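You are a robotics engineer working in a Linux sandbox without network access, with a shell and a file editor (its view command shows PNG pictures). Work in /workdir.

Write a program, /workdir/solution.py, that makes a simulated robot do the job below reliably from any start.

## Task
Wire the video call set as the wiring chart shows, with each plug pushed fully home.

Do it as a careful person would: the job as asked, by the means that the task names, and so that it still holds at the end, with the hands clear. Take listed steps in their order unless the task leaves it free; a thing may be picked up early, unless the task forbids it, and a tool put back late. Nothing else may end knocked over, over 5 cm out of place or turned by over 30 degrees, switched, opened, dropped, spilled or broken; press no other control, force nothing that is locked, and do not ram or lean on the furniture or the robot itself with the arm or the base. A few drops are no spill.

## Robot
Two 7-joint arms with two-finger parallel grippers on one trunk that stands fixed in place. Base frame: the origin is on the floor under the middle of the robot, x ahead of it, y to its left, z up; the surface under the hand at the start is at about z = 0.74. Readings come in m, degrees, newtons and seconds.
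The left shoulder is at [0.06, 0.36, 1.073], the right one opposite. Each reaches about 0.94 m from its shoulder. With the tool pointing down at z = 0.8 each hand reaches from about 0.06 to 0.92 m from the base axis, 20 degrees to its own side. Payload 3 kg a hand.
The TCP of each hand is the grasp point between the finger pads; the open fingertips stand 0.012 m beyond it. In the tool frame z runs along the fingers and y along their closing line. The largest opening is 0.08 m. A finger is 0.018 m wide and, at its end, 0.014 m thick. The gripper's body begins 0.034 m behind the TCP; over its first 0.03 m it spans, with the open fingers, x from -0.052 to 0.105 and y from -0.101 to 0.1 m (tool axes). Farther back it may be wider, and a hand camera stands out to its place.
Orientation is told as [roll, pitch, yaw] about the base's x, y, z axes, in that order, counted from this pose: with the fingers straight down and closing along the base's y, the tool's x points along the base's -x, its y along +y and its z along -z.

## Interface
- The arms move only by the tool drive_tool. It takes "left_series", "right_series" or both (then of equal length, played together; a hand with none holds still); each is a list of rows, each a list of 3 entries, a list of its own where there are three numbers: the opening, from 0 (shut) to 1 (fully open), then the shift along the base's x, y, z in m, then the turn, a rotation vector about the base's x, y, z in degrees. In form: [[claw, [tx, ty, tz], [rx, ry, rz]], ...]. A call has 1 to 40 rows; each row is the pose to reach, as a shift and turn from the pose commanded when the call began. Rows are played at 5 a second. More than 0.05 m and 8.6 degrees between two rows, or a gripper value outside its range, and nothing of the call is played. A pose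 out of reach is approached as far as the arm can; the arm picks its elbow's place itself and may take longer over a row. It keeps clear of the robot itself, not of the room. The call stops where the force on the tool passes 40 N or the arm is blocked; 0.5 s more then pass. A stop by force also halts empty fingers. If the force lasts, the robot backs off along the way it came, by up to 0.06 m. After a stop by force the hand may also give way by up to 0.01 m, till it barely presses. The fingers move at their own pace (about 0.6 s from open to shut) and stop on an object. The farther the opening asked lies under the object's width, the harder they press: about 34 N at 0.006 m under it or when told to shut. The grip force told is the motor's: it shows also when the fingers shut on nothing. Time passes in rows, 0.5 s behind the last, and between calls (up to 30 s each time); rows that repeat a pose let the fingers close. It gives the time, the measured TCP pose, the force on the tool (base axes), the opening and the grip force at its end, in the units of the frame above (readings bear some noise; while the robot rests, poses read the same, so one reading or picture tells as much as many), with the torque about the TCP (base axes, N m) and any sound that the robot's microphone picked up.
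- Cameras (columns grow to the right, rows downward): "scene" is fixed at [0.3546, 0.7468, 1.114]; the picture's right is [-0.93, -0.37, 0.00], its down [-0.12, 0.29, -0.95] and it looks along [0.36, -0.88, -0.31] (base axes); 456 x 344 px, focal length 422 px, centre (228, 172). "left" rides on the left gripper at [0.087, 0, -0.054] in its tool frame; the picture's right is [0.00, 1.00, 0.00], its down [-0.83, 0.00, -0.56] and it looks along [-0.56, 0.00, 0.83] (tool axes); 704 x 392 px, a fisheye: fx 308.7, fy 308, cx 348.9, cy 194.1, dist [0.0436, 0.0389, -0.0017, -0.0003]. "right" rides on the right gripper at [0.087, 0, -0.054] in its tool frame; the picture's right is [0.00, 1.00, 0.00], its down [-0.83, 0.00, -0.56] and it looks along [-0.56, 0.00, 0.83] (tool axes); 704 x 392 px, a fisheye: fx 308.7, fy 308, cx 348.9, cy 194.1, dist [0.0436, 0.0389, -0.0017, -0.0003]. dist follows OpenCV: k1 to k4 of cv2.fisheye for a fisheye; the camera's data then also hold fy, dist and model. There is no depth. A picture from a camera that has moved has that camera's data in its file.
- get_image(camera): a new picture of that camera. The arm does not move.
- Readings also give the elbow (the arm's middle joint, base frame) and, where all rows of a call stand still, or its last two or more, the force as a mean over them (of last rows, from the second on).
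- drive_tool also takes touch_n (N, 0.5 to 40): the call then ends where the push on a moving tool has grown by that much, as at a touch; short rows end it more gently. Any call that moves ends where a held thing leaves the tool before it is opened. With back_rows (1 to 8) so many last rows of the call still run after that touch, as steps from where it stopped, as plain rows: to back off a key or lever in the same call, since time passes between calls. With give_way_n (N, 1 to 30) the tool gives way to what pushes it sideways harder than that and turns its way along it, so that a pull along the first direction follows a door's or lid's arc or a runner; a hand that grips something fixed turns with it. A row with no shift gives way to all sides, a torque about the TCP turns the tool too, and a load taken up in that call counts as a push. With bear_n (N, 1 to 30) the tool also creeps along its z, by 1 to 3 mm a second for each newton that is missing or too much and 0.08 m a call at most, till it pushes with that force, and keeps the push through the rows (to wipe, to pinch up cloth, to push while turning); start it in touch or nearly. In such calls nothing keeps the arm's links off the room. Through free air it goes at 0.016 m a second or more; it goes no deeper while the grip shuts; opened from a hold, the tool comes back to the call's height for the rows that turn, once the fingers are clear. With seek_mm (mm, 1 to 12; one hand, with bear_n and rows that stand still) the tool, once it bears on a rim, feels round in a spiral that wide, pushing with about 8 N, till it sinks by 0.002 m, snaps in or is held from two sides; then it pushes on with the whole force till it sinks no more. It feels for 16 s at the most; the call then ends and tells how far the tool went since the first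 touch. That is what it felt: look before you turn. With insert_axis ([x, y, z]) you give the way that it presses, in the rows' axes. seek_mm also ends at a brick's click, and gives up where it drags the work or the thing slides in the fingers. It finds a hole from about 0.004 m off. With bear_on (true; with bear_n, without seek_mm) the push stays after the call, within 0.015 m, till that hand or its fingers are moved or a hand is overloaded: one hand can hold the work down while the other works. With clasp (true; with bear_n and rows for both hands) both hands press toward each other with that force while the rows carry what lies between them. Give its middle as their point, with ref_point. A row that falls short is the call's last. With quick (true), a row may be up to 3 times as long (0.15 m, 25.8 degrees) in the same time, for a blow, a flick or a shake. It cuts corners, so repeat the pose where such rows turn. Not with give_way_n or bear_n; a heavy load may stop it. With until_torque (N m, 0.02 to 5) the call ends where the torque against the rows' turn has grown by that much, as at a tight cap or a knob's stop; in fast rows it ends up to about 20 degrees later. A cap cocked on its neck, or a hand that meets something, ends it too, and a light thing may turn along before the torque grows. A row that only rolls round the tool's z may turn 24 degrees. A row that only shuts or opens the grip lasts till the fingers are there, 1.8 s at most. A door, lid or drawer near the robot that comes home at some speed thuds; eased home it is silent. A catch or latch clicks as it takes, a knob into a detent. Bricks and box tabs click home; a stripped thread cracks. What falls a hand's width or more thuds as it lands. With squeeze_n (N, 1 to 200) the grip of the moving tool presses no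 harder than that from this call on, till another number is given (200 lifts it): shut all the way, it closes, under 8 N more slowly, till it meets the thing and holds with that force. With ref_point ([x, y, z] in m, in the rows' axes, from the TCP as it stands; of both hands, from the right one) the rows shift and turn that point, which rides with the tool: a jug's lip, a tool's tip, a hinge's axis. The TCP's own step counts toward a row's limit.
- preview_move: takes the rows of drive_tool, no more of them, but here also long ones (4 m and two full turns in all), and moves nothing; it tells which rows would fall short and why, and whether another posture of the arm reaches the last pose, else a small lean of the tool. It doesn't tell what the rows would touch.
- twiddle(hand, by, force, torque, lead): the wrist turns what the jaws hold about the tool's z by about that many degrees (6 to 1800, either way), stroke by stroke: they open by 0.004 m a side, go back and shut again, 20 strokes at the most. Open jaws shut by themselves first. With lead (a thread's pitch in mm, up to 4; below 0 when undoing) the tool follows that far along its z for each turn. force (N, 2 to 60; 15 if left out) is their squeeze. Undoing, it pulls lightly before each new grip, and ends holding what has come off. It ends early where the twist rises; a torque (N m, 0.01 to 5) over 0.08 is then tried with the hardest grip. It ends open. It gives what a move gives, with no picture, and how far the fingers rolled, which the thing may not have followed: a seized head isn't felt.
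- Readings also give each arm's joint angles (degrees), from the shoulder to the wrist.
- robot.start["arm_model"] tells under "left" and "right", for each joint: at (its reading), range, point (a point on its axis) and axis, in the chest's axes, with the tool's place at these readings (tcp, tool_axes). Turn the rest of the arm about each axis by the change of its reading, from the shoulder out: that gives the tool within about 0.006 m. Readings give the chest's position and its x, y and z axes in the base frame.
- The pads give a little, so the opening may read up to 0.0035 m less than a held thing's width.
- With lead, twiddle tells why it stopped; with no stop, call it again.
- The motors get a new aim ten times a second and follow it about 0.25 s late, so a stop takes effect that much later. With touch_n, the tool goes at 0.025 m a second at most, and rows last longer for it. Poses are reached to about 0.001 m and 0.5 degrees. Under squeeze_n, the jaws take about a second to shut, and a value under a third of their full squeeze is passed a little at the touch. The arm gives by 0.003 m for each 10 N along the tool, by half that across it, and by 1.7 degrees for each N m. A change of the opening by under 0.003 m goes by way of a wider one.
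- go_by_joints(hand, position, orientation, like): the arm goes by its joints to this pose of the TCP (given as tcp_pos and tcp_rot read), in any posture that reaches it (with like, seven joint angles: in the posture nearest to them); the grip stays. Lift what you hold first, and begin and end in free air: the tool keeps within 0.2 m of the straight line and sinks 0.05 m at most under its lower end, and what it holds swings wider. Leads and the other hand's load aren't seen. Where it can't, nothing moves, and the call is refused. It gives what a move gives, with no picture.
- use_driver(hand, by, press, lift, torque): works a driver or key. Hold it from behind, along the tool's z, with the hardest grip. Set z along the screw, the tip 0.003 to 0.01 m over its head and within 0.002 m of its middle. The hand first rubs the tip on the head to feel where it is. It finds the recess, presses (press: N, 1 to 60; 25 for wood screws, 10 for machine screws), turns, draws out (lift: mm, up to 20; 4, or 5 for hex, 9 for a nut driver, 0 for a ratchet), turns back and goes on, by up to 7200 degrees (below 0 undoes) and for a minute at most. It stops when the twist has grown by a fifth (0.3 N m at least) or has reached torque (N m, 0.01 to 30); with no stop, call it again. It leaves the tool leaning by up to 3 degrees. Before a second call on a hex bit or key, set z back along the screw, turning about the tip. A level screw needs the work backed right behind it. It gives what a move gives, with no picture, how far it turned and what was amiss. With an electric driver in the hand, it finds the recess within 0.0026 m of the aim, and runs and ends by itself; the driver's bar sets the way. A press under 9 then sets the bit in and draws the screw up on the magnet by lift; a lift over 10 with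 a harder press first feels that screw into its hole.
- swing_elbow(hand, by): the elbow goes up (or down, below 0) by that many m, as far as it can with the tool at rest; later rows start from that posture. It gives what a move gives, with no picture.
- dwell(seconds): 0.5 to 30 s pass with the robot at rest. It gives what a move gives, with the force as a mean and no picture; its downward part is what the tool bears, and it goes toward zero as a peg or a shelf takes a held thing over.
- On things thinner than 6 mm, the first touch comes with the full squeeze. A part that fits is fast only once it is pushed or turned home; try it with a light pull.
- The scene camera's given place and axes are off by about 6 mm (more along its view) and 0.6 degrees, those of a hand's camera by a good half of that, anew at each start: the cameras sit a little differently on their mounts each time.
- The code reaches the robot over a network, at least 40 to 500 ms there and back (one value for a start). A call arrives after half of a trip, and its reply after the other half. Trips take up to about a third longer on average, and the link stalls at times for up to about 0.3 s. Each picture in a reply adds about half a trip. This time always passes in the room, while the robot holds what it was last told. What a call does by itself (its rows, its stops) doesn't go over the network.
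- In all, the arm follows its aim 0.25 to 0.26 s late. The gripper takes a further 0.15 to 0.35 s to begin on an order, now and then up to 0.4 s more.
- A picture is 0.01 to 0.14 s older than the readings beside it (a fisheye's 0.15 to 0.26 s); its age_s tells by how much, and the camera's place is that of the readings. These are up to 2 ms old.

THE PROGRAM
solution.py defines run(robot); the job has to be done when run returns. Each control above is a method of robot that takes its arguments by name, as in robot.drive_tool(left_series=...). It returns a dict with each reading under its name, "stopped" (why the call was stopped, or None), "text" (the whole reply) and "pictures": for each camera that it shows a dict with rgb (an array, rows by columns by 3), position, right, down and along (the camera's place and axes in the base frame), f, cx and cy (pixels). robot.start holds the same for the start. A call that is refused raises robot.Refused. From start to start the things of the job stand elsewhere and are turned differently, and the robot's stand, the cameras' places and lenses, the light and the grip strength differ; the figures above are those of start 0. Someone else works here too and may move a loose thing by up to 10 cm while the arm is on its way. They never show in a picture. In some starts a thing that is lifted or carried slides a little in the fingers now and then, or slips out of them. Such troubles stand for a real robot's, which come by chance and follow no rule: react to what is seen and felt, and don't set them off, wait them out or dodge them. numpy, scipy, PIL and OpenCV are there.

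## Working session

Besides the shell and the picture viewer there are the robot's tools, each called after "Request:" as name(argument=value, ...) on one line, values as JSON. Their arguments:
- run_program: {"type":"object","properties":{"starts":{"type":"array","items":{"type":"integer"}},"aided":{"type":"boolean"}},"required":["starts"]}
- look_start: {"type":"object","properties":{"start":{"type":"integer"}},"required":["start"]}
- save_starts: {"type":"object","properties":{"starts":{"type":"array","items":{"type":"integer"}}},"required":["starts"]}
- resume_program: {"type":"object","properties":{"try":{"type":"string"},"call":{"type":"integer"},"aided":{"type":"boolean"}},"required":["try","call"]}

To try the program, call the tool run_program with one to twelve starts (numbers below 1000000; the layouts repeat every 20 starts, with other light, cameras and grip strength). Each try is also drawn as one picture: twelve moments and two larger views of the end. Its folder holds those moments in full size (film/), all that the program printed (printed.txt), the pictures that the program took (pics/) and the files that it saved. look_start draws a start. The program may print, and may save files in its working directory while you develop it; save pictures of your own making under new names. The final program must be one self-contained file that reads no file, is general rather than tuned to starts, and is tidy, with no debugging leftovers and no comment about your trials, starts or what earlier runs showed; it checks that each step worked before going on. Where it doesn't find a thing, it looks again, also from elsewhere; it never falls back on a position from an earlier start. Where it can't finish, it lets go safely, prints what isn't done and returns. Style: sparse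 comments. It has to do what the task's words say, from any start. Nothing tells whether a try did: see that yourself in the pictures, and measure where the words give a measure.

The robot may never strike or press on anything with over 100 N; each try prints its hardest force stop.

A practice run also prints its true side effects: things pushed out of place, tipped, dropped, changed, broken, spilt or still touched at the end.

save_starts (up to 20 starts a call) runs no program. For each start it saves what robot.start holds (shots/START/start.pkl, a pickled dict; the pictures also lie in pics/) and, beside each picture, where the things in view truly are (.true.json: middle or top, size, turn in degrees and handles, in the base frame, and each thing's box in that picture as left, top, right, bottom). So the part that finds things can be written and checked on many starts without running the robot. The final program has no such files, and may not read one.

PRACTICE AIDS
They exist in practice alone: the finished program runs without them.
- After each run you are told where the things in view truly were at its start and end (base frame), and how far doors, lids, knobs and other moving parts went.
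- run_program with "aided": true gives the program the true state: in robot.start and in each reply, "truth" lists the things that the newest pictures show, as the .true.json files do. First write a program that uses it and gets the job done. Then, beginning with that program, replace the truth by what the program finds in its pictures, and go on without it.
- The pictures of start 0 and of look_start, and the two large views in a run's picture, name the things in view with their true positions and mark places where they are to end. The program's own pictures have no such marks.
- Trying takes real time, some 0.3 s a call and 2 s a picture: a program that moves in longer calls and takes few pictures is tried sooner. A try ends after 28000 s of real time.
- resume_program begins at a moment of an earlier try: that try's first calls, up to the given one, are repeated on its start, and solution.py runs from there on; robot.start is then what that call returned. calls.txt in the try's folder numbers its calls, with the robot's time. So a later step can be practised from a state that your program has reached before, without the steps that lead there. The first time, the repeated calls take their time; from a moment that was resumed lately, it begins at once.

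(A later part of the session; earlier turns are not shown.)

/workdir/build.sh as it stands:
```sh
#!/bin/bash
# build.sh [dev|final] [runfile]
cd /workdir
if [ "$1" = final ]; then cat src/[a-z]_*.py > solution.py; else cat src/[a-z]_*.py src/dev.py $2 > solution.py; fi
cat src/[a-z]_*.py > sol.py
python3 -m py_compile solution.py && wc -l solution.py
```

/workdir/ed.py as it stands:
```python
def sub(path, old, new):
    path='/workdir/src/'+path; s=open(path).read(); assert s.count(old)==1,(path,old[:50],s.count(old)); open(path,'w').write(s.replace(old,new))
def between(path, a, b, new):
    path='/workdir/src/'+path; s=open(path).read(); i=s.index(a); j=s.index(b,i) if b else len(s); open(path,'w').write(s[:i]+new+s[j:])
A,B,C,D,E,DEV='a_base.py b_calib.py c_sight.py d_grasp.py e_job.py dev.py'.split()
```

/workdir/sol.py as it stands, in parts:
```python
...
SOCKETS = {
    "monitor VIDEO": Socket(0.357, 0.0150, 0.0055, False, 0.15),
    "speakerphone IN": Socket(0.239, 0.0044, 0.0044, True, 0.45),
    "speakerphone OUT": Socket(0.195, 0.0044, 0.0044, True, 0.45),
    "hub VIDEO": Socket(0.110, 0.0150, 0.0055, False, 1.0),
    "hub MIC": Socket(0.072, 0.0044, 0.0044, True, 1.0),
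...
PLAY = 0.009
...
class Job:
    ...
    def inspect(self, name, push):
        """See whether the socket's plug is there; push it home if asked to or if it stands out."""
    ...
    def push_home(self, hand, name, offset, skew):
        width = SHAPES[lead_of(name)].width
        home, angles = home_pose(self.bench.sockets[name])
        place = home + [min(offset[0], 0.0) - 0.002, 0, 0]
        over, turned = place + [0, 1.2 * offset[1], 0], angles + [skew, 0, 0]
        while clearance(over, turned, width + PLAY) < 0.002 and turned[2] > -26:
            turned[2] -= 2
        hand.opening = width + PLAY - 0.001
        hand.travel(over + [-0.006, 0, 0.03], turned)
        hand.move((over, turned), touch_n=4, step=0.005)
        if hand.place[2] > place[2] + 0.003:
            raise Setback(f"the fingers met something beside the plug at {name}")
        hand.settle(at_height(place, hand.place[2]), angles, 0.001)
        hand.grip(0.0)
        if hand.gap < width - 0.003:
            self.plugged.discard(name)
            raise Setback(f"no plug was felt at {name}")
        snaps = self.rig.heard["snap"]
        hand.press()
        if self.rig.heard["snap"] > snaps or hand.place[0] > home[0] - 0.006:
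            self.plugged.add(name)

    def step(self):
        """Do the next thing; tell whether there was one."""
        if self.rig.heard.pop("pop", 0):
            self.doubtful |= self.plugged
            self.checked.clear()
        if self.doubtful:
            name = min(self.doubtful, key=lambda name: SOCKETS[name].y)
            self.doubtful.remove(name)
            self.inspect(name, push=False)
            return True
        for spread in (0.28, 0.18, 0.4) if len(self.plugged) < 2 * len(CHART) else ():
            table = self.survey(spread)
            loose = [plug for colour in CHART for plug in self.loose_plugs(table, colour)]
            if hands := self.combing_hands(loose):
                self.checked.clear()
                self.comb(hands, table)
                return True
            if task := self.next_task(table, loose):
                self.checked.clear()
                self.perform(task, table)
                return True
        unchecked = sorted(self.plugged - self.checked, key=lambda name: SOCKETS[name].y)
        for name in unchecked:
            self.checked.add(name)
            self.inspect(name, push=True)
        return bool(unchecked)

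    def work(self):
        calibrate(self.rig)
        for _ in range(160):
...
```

```bash
cd /workdir && cat src/c_sight.py src/d_grasp.py src/dev.py
```

```text
# Typical looks against the table's wood: logarithms of brightness, red/green and green/blue.
LOOKS = {
    "grey": [(-1.35, -0.10, -0.15), (-0.85, -0.04, -0.09), (-0.85, -0.22, -0.32), (-0.50, -0.18, -0.26),
             (-0.15, -0.21, -0.28), (0.20, -0.20, -0.26), (0.63, -0.22, -0.28)],
    "green": [(-0.13, -0.90, 0.19), (-0.65, -0.65, 0.25), (-0.15, -0.55, 0.10)],
    "red": [(-0.27, 0.75, -0.22), (-0.75, 0.75, -0.10), (-0.05, 0.50, -0.25)],
    "yellow": [(0.08, -0.03, 0.90), (-0.40, 0.05, 0.90), (0.30, -0.17, 0.45)],
    "table": [(0.0, 0.0, 0.0), (-0.45, 0.06, 0.08), (-0.08, -0.22, 0.04), (0.20, -0.06, -0.07)],
}
SHADING = np.array([[1 / 3, 1, 0], [1 / 3, -1, 1], [1 / 3, 0, -1]], np.float32)


def colour_scores(view):
    """For each pixel and lead, from -1 (surely something else) to 1 (surely that colour)."""
    looks = np.log(view.rgb + 5) @ SHADING
    height, width = looks.shape[:2]
    ground = view.on_table(lattice(np.arange(height), np.arange(width))[..., ::-1])
    seen = view.shows(ground, 0.0005)
    table = seen & (ground[..., 0] < 0) & view.bench.holds(ground, 0.005)
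    if table.sum() < 2000:
        raise Setback("too little of the table is in view")
    looks -= np.median(looks[table], axis=0)
    wood = (table & (abs(looks) < [0.7, 0.1, 0.1]).all(-1)).astype(np.float32)
    sums = cv2.blur(cv2.blur(np.dstack([looks * wood[..., None], wood]), (61, 61)), (61, 61))
    looks -= sums[..., :3] / (sums[..., 3:] + 0.02)
    distances = np.stack([np.min([np.linalg.norm((looks - np.float32(look)) * np.float32([0.55, 1, 1]), axis=-1)
                                  for look in samples], axis=0) for samples in LOOKS.values()], -1)
    ranked = np.sort(distances, -1)
    rival = np.where(distances == ranked[..., :1], ranked[..., 1:2], ranked[..., :1])
    scores = dict(zip(LOOKS, np.moveaxis(2.5 * (rival - distances) / (rival + distances), -1, 0)))
    scores["black"] = np.minimum(scores["grey"], 8 * (0.15 - looks[..., 0]) * seen)
    scores["white"] = np.minimum(scores["grey"], 8 * (0.25 + looks[..., 0]))
    return np.dstack([scores[colour] for colour in COLOURS]).clip(-1, 1)


class Plug:
    """A plug's pose: the middle of its body, with its own x toward the metal tip."""

    def __init__(self, colour, place, axes, score=0.0, overhang=0.0):
        self.colour, self.shape = colour, SHAPES[colour]
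        self.place, self.axes = np.asarray(place, float), axes
        self.score, self.overhang = score, overhang

    @property
    def yaw(self):
        return yaw_of(self.axes[:, 0])

    def point(self, local):
        return self.place + np.asarray(local) @ self.axes.T

    def moved(self, change):
        """This plug shifted along its own axes, then turned about them."""
        return Plug(self.colour, self.point(change[:3]), self.axes @ turn(change[3:]))

    def within(self, place, angles):
        """This plug's pose as told from a hand in the given pose."""
        return Plug(self.colour, (self.place - place) @ turn(angles), turn(angles).T @ self.axes)

    def carried(self, place, angles):
        return Plug(self.colour, place + turn(angles) @ self.place, turn(angles) @ self.axes)

    def outlines(self, view):
        return [hull(view.project(self.point(solid))) for solid in plug_solids(self.shape)]


@lru_cache
def plug_solids(shape):
    """Corners of the body and of the boot behind it, in the plug's own axes."""
    angle = np.radians(np.arange(11.25, 360, 22.5))
    ring = np.stack([0 * angle, np.cos(angle), np.sin(angle)], -1)
    core = (ring if shape.round else np.sign(ring)) * (np.array([0, shape.width, shape.height]) / 2 - 0.0018)
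    body = [core + ring * radius + [end * (BODY / 2 - inset), 0, 0]
            for end in (1, -1) for radius, inset in ((0.0019, 0.0012), (0.0007, 0.0))]
    boot = [ring * 0.004 - [BODY / 2, 0, 0], ring * 0.0028 - [BODY / 2 + BOOT, 0, 0]]
    return np.concatenate(body), np.concatenate(boot)


def hull(pixels):
    return cv2.convexHull(pixels.astype(np.float32))[:, 0]


def sum_within(row_sums, outline):
    sides = np.roll(outline, -1, 0) - outline
    points = outline[:, None] + sides[:, None] * np.linspace(1 / 32, 31 / 32, 16)[:, None]
    values = ndimage.map_coordinates(row_sums, [points[..., 1], points[..., 0] - 0.5], order=1, mode="nearest")
    return values.mean(1) @ sides[:, 1]


def fit_plug(guess, views, doubt):
    """Move the guess, by about as much as the doubt allows, till its outline fills the colour in all views."""
    index = COLOURS.index(guess.colour)
    evidence = []
    for view in views:
        own = view.scores[..., index]
        weight = np.where(view.scores.max(-1) > 0, 1.0, 1.3)
        area = sum(map(cv2.contourArea, guess.outlines(view)))
        evidence.append((view, np.cumsum(own * weight, 1), area))

    def filled(plug, power):
        total = 0.0
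        for view, sums, area in evidence:
            body, boot = plug.outlines(view)
            shared, both = cv2.intersectConvexConvex(body, boot)
            twice = sum_within(sums, hull(both)) if shared > 0 else 0.0
            total += (sum_within(sums, body) + sum_within(sums, boot) - twice) / area ** power
        return total

    best = minimize(lambda x: 0.25 * x @ x - filled(guess.moved(x * doubt), 0.5), np.zeros(6),
                    method="BFGS", options={"eps": 0.003, "maxiter": 30})
    plug = guess.moved(best.x * doubt)
    plug.score = filled(plug, 1) / len(views)
    return plug


def locate(guess, views):
    """Fit a plug found in the first view, at the height that the other views bear out."""
    ray = (views[0].eye - guess.place) / (views[0].eye[2] - guess.place[2])
    fits = []
    for rise in (0.0, 0.012, 0.024, 0.036, 0.052):
        start = Plug(guess.colour, guess.place + rise * ray, guess.axes)
        fits.append(fit_plug(start, views, [0.005, 0.005, 0.003, 10, 4, 5]))
        if fits[-1].score > 0.8:
            break
    return max(fits, key=lambda plug: plug.score - 2 * plug.place[2])


def rolled(plug, gap, views):
    """The flat plug turned about its length so as to fit the gap between the pads and the views."""
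    rolls = np.arange(-75, 91, 15)
    widths = plug.shape.width * np.cos(np.radians(rolls)) + plug.shape.height * abs(np.sin(np.radians(rolls)))
    fits = [fit_plug(Plug(plug.colour, plug.place, turn([plug.yaw, roll, 0])), views, [0.002, 0.002, 0.002, 3, 4, 3])
            for roll in rolls[(abs(widths - gap - 0.0007) < 0.002) & (rolls != 0)]]
    return max(fits, key=lambda fit: fit.score, default=None)


class TableMap:
    """What lies where on the table, seen from straight above."""

    step = 0.0015

    def __init__(self, views, level=0.005):
        self.views, self.bench = views, views[0].bench
        bench, step = self.bench, self.step
        self.points = lattice(np.arange(bench.front, 0.02, step), np.arange(bench.right, bench.left, step),
                              [level])[:, :, 0]
        self.colours = np.zeros(self.points.shape[:2] + (len(COLOURS),), np.float32)
        nearest = np.full(self.points.shape[:2], np.inf)
        for view in views:
            distance = np.linalg.norm(self.points - view.eye, axis=-1)
            better = view.shows(self.points) & (distance < np.minimum(nearest, 2.6 * view.eye[2]))
            pixels = view.project(self.points).astype(np.float32)
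            self.colours[better] = cv2.remap(view.scores, pixels, None, cv2.INTER_LINEAR)[better] / 2 + 0.5
            nearest[better] = distance[better]
        self.colours[self.points[..., 0] > -0.005] *= [0, 1, 1, 1, 0]
        self.colours[~bench.holds(self.points, 0.003)] = 0

    def read(self, layer, points):
        cells = (np.asarray(points)[..., :2] - self.points[0, 0, :2]) / self.step
        return ndimage.map_coordinates(layer, np.moveaxis(cells, -1, 0), order=0, mode="nearest")

    def images_of(self, point):
        """Where a point above the table may appear on this map."""
        rise = point[2] - self.points[0, 0, 2]
        return [point + (point - view.eye) * rise / (view.eye[2] - point[2]) for view in self.views]

    def layer(self, colour):
        return self.colours[..., COLOURS.index(colour)]

    def plugs(self, colour):
        """The likeliest plugs of a lead, best first."""
        shape, layer = SHAPES[colour], np.ascontiguousarray(self.layer(colour))
        patch = lattice(span(0.026, self.step), span(0.026, self.step), [0.0])[:, :, 0]
        yaws, scores = np.arange(0, 180, 7.5), []
        for yaw in yaws:
            along, across, _ = np.moveaxis(abs(patch @ turn([yaw, 0, 0])), -1, 0)
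            outside = np.maximum(along - BODY / 2, across - shape.width / 2)
            body, rim = outside < 0, (outside > 0.003) & (outside < 0.007) & (across > 0.005)
            scores.append(cv2.filter2D(layer, -1, body / body.sum() - 0.6 * rim / rim.sum()))
        best, found = np.max(scores, 0), []
        while len(found) < 4 and best.max() > 0.5:
            i, j = np.unravel_index(best.argmax(), best.shape)
            yaw = yaws[np.argmax([score[i, j] for score in scores])]
            place = at_height(self.points[i, j], shape.height / 2)
            ways = [Plug(colour, place, turn([yaw + flip, 0, 0]), best[i, j]) for flip in (0, 180)]
            found.append(max(ways, key=self.tail_share))
            best[np.linalg.norm(self.points - place, axis=-1) < 0.03] = 0
        return found

    def tail_share(self, plug):
        """How much of the stretch behind the plug shows its boot and cable."""
        back, spread = np.moveaxis(lattice(np.arange(0.003, 0.036, 0.001), span(0.4, 0.04)), -1, 0)
        fan = np.stack([-BODY / 2 - back, spread * (back + 0.003), 0 * back], -1)
        return self.read(self.layer(plug.colour), plug.point(fan)).max(1).mean()

    def heights(self, colour, plugged):
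        """Roughly how high the other leads, and all that rises to a socket, stand."""
        heights = np.zeros(self.points.shape[:2])
        for other in COLOURS:
            there = self.layer(other) > 0.6
            if other != colour:
                thick = ndimage.binary_dilation(ndimage.distance_transform_edt(there) > 3.4, iterations=4)
                heights = np.max([heights, CABLE * there, 0.013 * thick], axis=0)
            for name in plugged.intersection(CHART[other]):
                rising = there & (np.hypot(self.points[..., 0], self.points[..., 1] - SOCKETS[name].y) < 0.12)
                heights[ndimage.binary_dilation(rising, iterations=4)] = 0.03
        return heights

    def cable(self, plug, length):
        """Places and yaws along the cable, from the plug's boot backward."""
        layer = np.maximum(self.layer(plug.colour), 0.3 * self.colours.max(-1))
        place, yaw = plug.point([-BODY / 2 - BOOT, 0, 0]), plug.yaw
        ahead = lattice(-np.arange(0.002, 0.018, 0.001), span(0.002, 0.001), [0.0])
        trace = []
        for _ in range(int(length / 0.005)):
            share, yaw = max((self.read(layer, place + ahead @ turn([yaw + bend, 0, 0]).T).mean() - abs(bend) / 600,
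                              yaw + bend) for bend in span(28, 4))
            if share < 0.25:
                break
            place = at_height(place - 0.005 * heading(yaw), CABLE / 2)
            trace.append((place, yaw))
        return trace

    def far_end(self, plug):
        """Where the lead's other plug must be, judged by where its cable goes out of sight."""
        pieces = ndimage.label((self.layer(plug.colour) > 0.55) & (self.points[..., 0] < -0.012))[0]
        there = (pieces > 0) & (np.bincount(pieces.ravel())[pieces] > 25)
        labels, count = ndimage.label(ndimage.binary_dilation(there, iterations=12))
        if not count:
            return None
        lead = labels == np.bincount(labels[there]).argmax()
        distance = np.where(lead, np.linalg.norm(self.points - plug.place, axis=-1), np.inf)
        reached, trace = distance == distance.min(), []
        while (front := ndimage.binary_dilation(reached, iterations=4, mask=lead) & ~reached).any():
            reached |= front
            if (front & there).any():
                trace.append(self.points[front & there].mean(0))
        if len(trace) < 20:
            return None
        yaw = yaw_of(trace[-2] - trace[-6])
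        end = Plug(plug.colour, trace[-2] + (BODY / 2 + BOOT) * heading(yaw), turn([yaw, 0, 0]))
        if not self.bench.holds(end.place, 0.0):
            course = [plug.place, *trace[4:-4:4], end.place]
            end.overhang = np.clip(LEAD - np.linalg.norm(np.diff(course, axis=0), axis=1).sum() + 0.02, 0.0, 0.2)
        return end


def measure_table(bench, views):
    """Find the table's front and side edges as the sharpest steps in brightness."""
    def edge(view, points, steps):
        profile = np.median(np.log(view.sample(points).mean(-1) + 20), axis=1)
        change = abs(ndimage.gaussian_filter1d(profile, 2, order=1))
        return steps[np.argmax(change * ndimage.minimum_filter1d(view.shows(points).mean(1) > 0.7, 9))]

    outward, backward = np.arange(0.46, 0.8, 0.002), -np.arange(0.2, 0.5, 0.002)
    bench.left, bench.right = [
        edge(view, lattice([-0.2, -0.17, -0.14, -0.11, -0.08], side * outward, [0.0])[:, :, 0].swapaxes(0, 1),
             side * outward) for view, side in zip(views, (1, -1))]
    bench.front = min(edge(view, lattice(backward, view.eye[1] + span(0.2, 0.01), [0.0])[:, :, 0], backward)
                      for view in views)


Grasp = namedtuple("Grasp", "cost kind place angles width leeway")
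HOLD_BACK = 0.003
PLAY = 0.009
COMB_Z = 0.0137


def seated(bench, colour, name):
    return Plug(colour, bench.sockets[name] - [BODY / 2, 0, 0], np.eye(3))


def home_pose(socket):
    """The hand's pose with a plug home, leaning back as far as it must to clear the devices."""
    place = socket + [-BODY / 2 - HOLD_BACK, 0, 0.009]
    lean = next((lean for lean in (-12, -15, -18) if clearance(place, [0, 0, lean], 0.03) > 0.004), -21)
    return place, np.array([0.0, 0.0, lean])


def finger_depth(angles, opening):
    """How far under the TCP the fingers' lowest corner is."""
    reach = opening / 2 + 0.014
    return -(lattice([-0.009, 0.009], [-reach, reach], [-0.012]) @ turn(angles)[2]).min()


def is_square(gap, width, flat):
    return (-0.0019 if flat else -0.0032) < gap - width < 0.0005


def plan_grasps(plug, table, heights, lean):
    """Ways to take hold of a plug. Only the kind "inserting" is fit to push it into a socket."""
    shape = plug.shape
    deepest = max(plug.place[2] - shape.height / 2 - 0.0015, 0.0)
    highest = deepest + (shape.height / 2 - 0.0005 if shape.round else shape.height - 0.0045)
    holds = []
    for back in (HOLD_BACK, 0.007, -0.002) if plug.score else ():
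        place = plug.point([-back, 0, 0])
        extra = 40 * abs(back - HOLD_BACK)
        if lean is not None and back > 0:
            limit = min(highest, deepest + 0.0068)
            holds += [(extra, "inserting", place, yaw, lean, shape.width, deepest, limit)
                      for yaw in (plug.yaw, plug.yaw - 360) if -260 < yaw < 150]
        holds += [(2 + extra, "body", place, wrap(plug.yaw + flip), 0, shape.width, deepest, highest)
                  for flip in (0, 180)]
    for count, (place, yaw) in enumerate(table.cable(plug, 0.17)[2:]):
        holds += [(3.5 + 0.06 * count, "cable", place, wrap(yaw + flip), 0, CABLE, 0.0, 0.0021) for flip in (0, 180)]

    grasps = []
    for cost, kind, place, yaw, pitch, width, lowest, limit in holds:
        axes, reach = turn([yaw, 0, 0]), (width + PLAY) / 2 + 0.014
        spine = place + lattice(span(0.011, 0.001), [0.0], [0.0]) @ axes.T
        if (abs(yaw) > 135 and not pitch) or table.read(table.layer(plug.colour), spine).mean() < 0.8:
            continue
        soles = [lattice(span(0.009 + margin, 0.001), np.arange(width / 2 + 0.001, reach + margin, 0.001), [0.0])
                 for margin in (0.0025, 0.008)]
        under, around = [np.array([table.read(heights, place + sole * [1, side, 1] @ axes.T).ravel()
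                                   for side in (1, -1)]) for sole in soles]
        floor = max(np.percentile(under, 93, axis=1).max() - 0.001, lowest)
        for roll, rise in product((0, 2, -2, 4, -4, 5, -5, 6, -6, 8, -8), (0.0, 0.001, 0.002, 0.003)):
            angles = np.array([yaw, roll, pitch], float)
            z = floor + rise + 0.0008 + finger_depth(angles, width + PLAY)
            tips = z - 0.012 * turn(angles)[2, 2]
            tcp = at_height(place - axes[:, 1] * (z - place[2]) * np.tan(np.radians(roll)), z)
            if tips <= limit and clearance(tcp, angles, width + PLAY) > 0.002:
                awkward = 150 * (tips - lowest) + abs(roll) / 20 + 500 * around.mean() + max(abs(yaw) - 100, 0) / 120
                grasps.append(Grasp(cost + awkward, kind, tcp, angles, width, limit - tips + 0.0015))
                break
    return grasps


def free_spot(plug, grip, goal, table, heights, anchors):
    """Where to bring the grip so that the plug, trailing behind it, lands in a clear place near the goal."""
    clutter = ndimage.gaussian_filter(heights, 0.018 / table.step)
    spots = table.points[::5, ::5, :2].reshape(-1, 2)
    spots = spots[table.bench.holds(spots, 0.06) & (spots[:, 0] < -0.11)]
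    tow, moves, ways = (grip - plug.place)[:2], spots - grip[:2], plug.place[:2] - spots
    trail, distances = np.linalg.norm(tow) + plug.overhang, np.linalg.norm(ways, axis=1) + 1e-6
    landings = spots + ways * (trail / distances)[:, None]
    cost = 10 * ((landings - goal[:2]) ** 2).sum(1) + 400 * table.read(clutter, landings) + (distances < trail + 0.04)
    cost += 100 * abs(landings[:, 0] - landings[:, 0].clip(table.bench.front + 0.06, -0.11))
    cost += 15 * (np.linalg.norm(moves, axis=1) * np.linalg.norm(tow) - moves @ tow)
    for anchor in anchors:
        cost += 200 * (np.linalg.norm(spots - anchor[:2] + [0.05, 0], axis=1) + trail - (LEAD - 0.07)).clip(0)
    return at_height(spots[cost.argmin()], 0.0)


def comb_stroke(socket, side, table, heights):
    """A fingertip's way from beside a seated plug out along its cable, then outward in an arc about it."""
    sole = lattice(span(0.014, 0.002), span(0.019, 0.002), [0.0])
    starts = [np.array([-0.06, socket[1] - side * aside, COMB_Z]) for aside in np.arange(0.035, 0.09, 0.01)]
    start = min(starts, key=lambda spot: table.read(heights, spot + sole).max())
    boot = at_height(socket - [BODY + BOOT, 0, 0], COMB_Z)
    arc = [boot - radius * heading(-side * angle) for radius, angle in np.linspace((0.11, -12), (0.14, 70), 6)]
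    return [start, *arc]


def curve(*controls):
    share = np.linspace(0, 1, 40)[:, None]
    return sum(weight * share ** i * (1 - share) ** (3 - i) * at_height(point, 0)
               for i, (weight, point) in enumerate(zip((1, 3, 3, 1), controls)))


import pickle as _pickle, time as _time
np.set_printoptions(precision=4, suppress=True, linewidth=220)
_D = {'n': 0, 'calls': 0, 'truth': [], 't0': _time.time()}
def log(*a):
    with open('log.txt', 'a') as f: _print(*a, file=f)
_look = Hand.look
def _look2(self):
    r = self.rig.robot.get_image(camera=self.name)
    v = View(self, r['pictures'][self.name])
    _D['n'] += 1; v.n = _D['n']; v.truth = _D['truth'] = r.get('truth', [])
    p = dict(r['pictures'][self.name]); p['rgb'] = cv2.imencode('.png', p['rgb'])[1]
    _pickle.dump(dict(name=self.name, pic=p, tool=v.tool, mount=self.mount, bench=dict(vars(self.bench)), truth=v.truth), open('view%03d.pkl' % v.n, 'wb'))
    log('  . view', v.n, self.name)
    return v
Hand.look = _look2
_play = Rig.play
def _play2(self, paths, **o):
    ok = _play(self, paths, **o); L = self.reply
    extra = {k: v for k, v in L.items() if not k.startswith(('left_', 'right_', 'left joints', 'right joints', 'chest', 'text', 'time', 'truth', 'pic', 'stopped', 'hardest', 'stops'))}
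    for h, poses in paths.items():
        if 'pop' in str(L.get('heard')) or 'thud' in str(L.get('heard')) or 'limit' in (L['stopped'] or '') or 'block' in (L['stopped'] or ''): log('EVENT', L['time_s'], L.get('heard'), (L['stopped'] or '')[:110])
        log('  .', L['time_s'], h.name[0], h.place, h.angles.round(1), 'err', ((h.read('tcp_pos') - poses[-1][0]) * 1e3).round(1), 'F', L[h.name + '_ft_force'], 'gap', h.gap, 'J', np.round(L[h.name + '_joint angles']).astype(int), o or '', '' if ok else 'NOTOK', (L['stopped'] or '')[:110], extra or '')
    return ok
Rig.play = _play2
_adjust = adjust
def adjust(rig, views, reach):
    r = _adjust(rig, views, reach)
    log('adjust', round(r[0], 3), rig.bench.origin, round(rig.bench.yaw, 3), 'mounts', rig.left.mount, rig.right.mount, 'counts', [r[1][n] for n in SOCKETS], 'maxshift', max(abs(p[:2] - [0, SOCKETS[n].y]).max() for n, p in rig.bench.sockets.items()).round(4))
    return r
def _true(bench, truth):
    out = []
    for t in truth:
        if 'plug' in t['name']:
            out.append((t['name'].split()[0], (np.array(t['centre']) - bench.origin) @ bench.axes, wrap(t['yaw'] + 90 - bench.yaw), t.get('tilt')))
    return out
def _s(p): return f"{p.colour} {p.place} yaw {p.yaw:.0f} pitch {angles_of(p.axes)[2]:.1f} sc {p.score:.2f}"
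_fit = fit_plug
def fit_plug(guess, views, doubt):
    p = _fit(guess, views, doubt); e = ''
    mid = p.point([(p.shape.tip - BOOT) / 2, 0, 0])
    T = [t for t in _true(views[-1].bench, views[-1].truth) if t[0] == p.colour]
    if T:
        t = min(T, key=lambda t: np.linalg.norm(t[1] - mid))
        e = f"TRUEERR {((mid - t[1]) @ turn([p.yaw, 0, 0]) * 1e3).round(1)} yaw {wrap(2 * (p.yaw - t[2])) / 2:.0f} tilt {t[3]}"
    log('  fit', [v.n for v in views], _s(p), 'moved', ((p.place - guess.place) @ guess.axes * 1e3).round(1), angles_of(guess.axes.T @ p.axes).round(1), e)
    _pickle.dump((p.colour, guess.place, guess.axes, p.place, p.axes, doubt, [v.n for v in views]), open('fit%03d.pkl' % views[-1].n, 'wb'))
    return p
def _wrap(cls, name, before=None, after=None):
    f = getattr(cls, name)
    def g(self, *a, **k):
        if before: log(before(self, *a, **k))
        try: r = f(self, *a, **k)
        except Setback as e:
            if name in ('perform', 'inspect', 'comb'): log('SETBACK', str(e)[:150])
            raise
        if after: log(after(self, r, *a, **k))
        return r
    setattr(cls, name, g)
_wrap(Job, 'perform', lambda s, t, *a: f"TASK t={s.rig.reply['time_s']} real={_time.time() - _D['t0']:.0f} view {_D['n']} {t.socket} {_s(t.plug)}", lambda s, r, t, *a: f"END {len(s.plugged)}")
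_wrap(Job, 'take', lambda s, h, p, g, *a: f"GRASP {h.name} {g.kind} cost {g.cost:.2f} {g.place} {g.angles.round(0)}", lambda s, r, h, p, g, *a: f"  gap {p.colour} {g.kind} {(h.gap - g.width) * 1e3:.1f} force {h.read('grasp_force')}")
_wrap(Job, 'rake', lambda s, h, *a: f"RAKE {h.name}")
_wrap(Job, 'push_home', None, lambda s, r, h, n, *p: f"PUSH {n} {n in s.plugged} {((h.place - home_pose(s.bench.sockets[n])[0]) * 1e3).round(1)} {s.rig.reply.get('heard')}")
_wrap(Job, 'comb', lambda s, h, *a: f"COMB t={s.rig.reply['time_s']} view {_D['n']} {[x.name for x in h]}", lambda s, r, h, *a: f"NOTE combed to {[x.place[:2].round(2).tolist() for x in h]}")
_wrap(Job, 'lay_down', lambda s, h, p, g, sq, *a: '  . lay' if not sq else f"NOTE roll {angles_of(p.axes)[1]:.0f} {sq:.0f}")
_wrap(Job, 'assign', None, lambda s, r, t: f"  . assign {r[0].name}" if r[1].socket == t.socket else "RELAY")
_wrap(Job, 'insert', None, lambda s, r, h, p, n: f"PLUGGED {n}" if r else "NOTE no-snap")
_wrap(Job, 'inspect', None, lambda s, r, n, **k: f"INSPECTED {n} {n in s.plugged} {len(s.plugged)}")
_wrap(Hand, 'raise_elbow', None, lambda s, r: f"  . elbow {s.name} {s.read('joint angles').round()} {s.read('elbow')} {s.place}")
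_wrap(Hand, 'reaches', None, lambda s, r, *a: f"  . reaches {r}")
_locate = locate
def locate(guess, views):
    p = _locate(guess, views)
    _pickle.dump((p.colour, guess.place, guess.axes, p.place, p.axes, [1, 1], [v.n for v in views]), open('fit%03d.pkl' % views[0].n, 'wb'))
    return p
_print = print
def print(*a):
    if not str(a[0]).startswith('Setback'): _print(*a)
_run = run
def run(robot):
    try: _run(robot)
    except Exception as e:
        import traceback
        log('CRASH', traceback.format_exc()); _print('CRASH', repr(e)[:100])
```

```bash
cd /workdir && ./build.sh dev && timeout 550 python3 mock.py 8 2>&1 | tail -5; grep -c . /tmp/mock/log.txt; grep -A12 CRASH /tmp/mock/log.txt | head -30
```

```text
1367 solution.py
All five leads are wired as the chart shows.
337
```

```bash
cd /workdir && cat > /tmp/p.py <<'EOF'
from ed import *
sub(E, """        for name in unchecked:
            self.checked.add(name)
            self.inspect(name, push=True)
        return bool(unchecked)
""", """        for name in unchecked:
            self.misses[name] += 1
            self.inspect(name, push=True)
            self.misses[name] = 0
            self.checked.add(name)
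        return bool(unchecked)
""")
sub(E, """        unchecked = sorted(self.plugged - self.checked, key=lambda name: SOCKETS[name].y)
""", """        unchecked = [name for name in reversed(SOCKETS) if name in self.plugged - self.checked and self.misses[name] < 3]
""")
sub(E, """        hand.opening = width + PLAY - 0.001
""", """        hand.opening = width + (0.006 if self.misses[name] % 2 else 0.008)
""")
EOF
python3 /tmp/p.py 2>&1 || (cp /tmp/p.py ./_p.py && python3 _p.py); ./build.sh dev; cat tally.py | head -60; cat story.py | head -40
```

```text
1369 solution.py
import glob,re,sys
from collections import Counter
C=Counter()
for f in sorted(glob.glob(f'runs/{sys.argv[1]}_*/log.txt')):
    for t in open(f).read().split('\nTASK')[1:]:
        t=re.split(r'\nEND',t)[0]
        g=re.search(r'\nGRASP \w+ (\w+)|\n(RAKE)',t); s=re.search(r'\nSETBACK (.*)',t)
        k=(g.group(1) or g.group(2)) if g else '-'
        C[k,re.sub(r'black|green|red|yellow|white|\d+|left |right |into .*','',s.group(1))[:60] if s else 'ok']+=1
for k in sorted(C): print(C[k],*k)
import re,sys
for a in sys.argv[1:]:
    run,*r=a.split(':'); lo,hi=(list(map(int,r))+[0,999][len(r):])
    print('==',run)
    for t in open(f'runs/{run}/log.txt').read().split('\nTASK')[1:]:
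        h=re.match(r' t=\S+ real=\S+ view (\d+) (.*?) \[(.*?)\] yaw (\S+) pitch \S+ sc (\S+)',t)
        if not lo<=int(h[1])<=hi: continue
        p=[round(float(x)*1000) for x in h[3].split()]
        o=f"{h[1]} {h[2][:3]} {h[2].split()[-1][:3]} {p[0]},{p[1]} y{h[4]} s{h[5]}"
        for l in t.split('\n'):
            if l.startswith('GRASP'): o+=' |'+l.split()[1][0]+' '+l.split()[2][:4]+' '+l.split()[4][:3]
            elif l.startswith('  gap'): o+=' g'+l.split()[3]
            elif l.startswith(('RAKE','RELAY','PLUGGED','CRASH','COMB')): o+=' '+l.split()[0]
            elif l.startswith('PUSH'): o+=' P' if 'True' in l else ' p-'
            elif l.startswith('INSPECTED') and 'False' in l: o+=' OUT:'+l[10:].split(' False')[0]
            elif l.startswith('NOTE') and 'combed' not in l: o+=' '+l[5:]
            elif l.startswith('EVENT'): o+=' !'+('pop' if 'pop' in l else 'thud' if 'thud' in l else 'force')
            elif l.startswith('SETBACK'): o+=' X:'+re.sub(r'the |black |green |red |yellow |white |plug |lead |stopped in row.*?: ','',l[8:])[:24]
        print(o.replace('PLUGGED','IN'))
```

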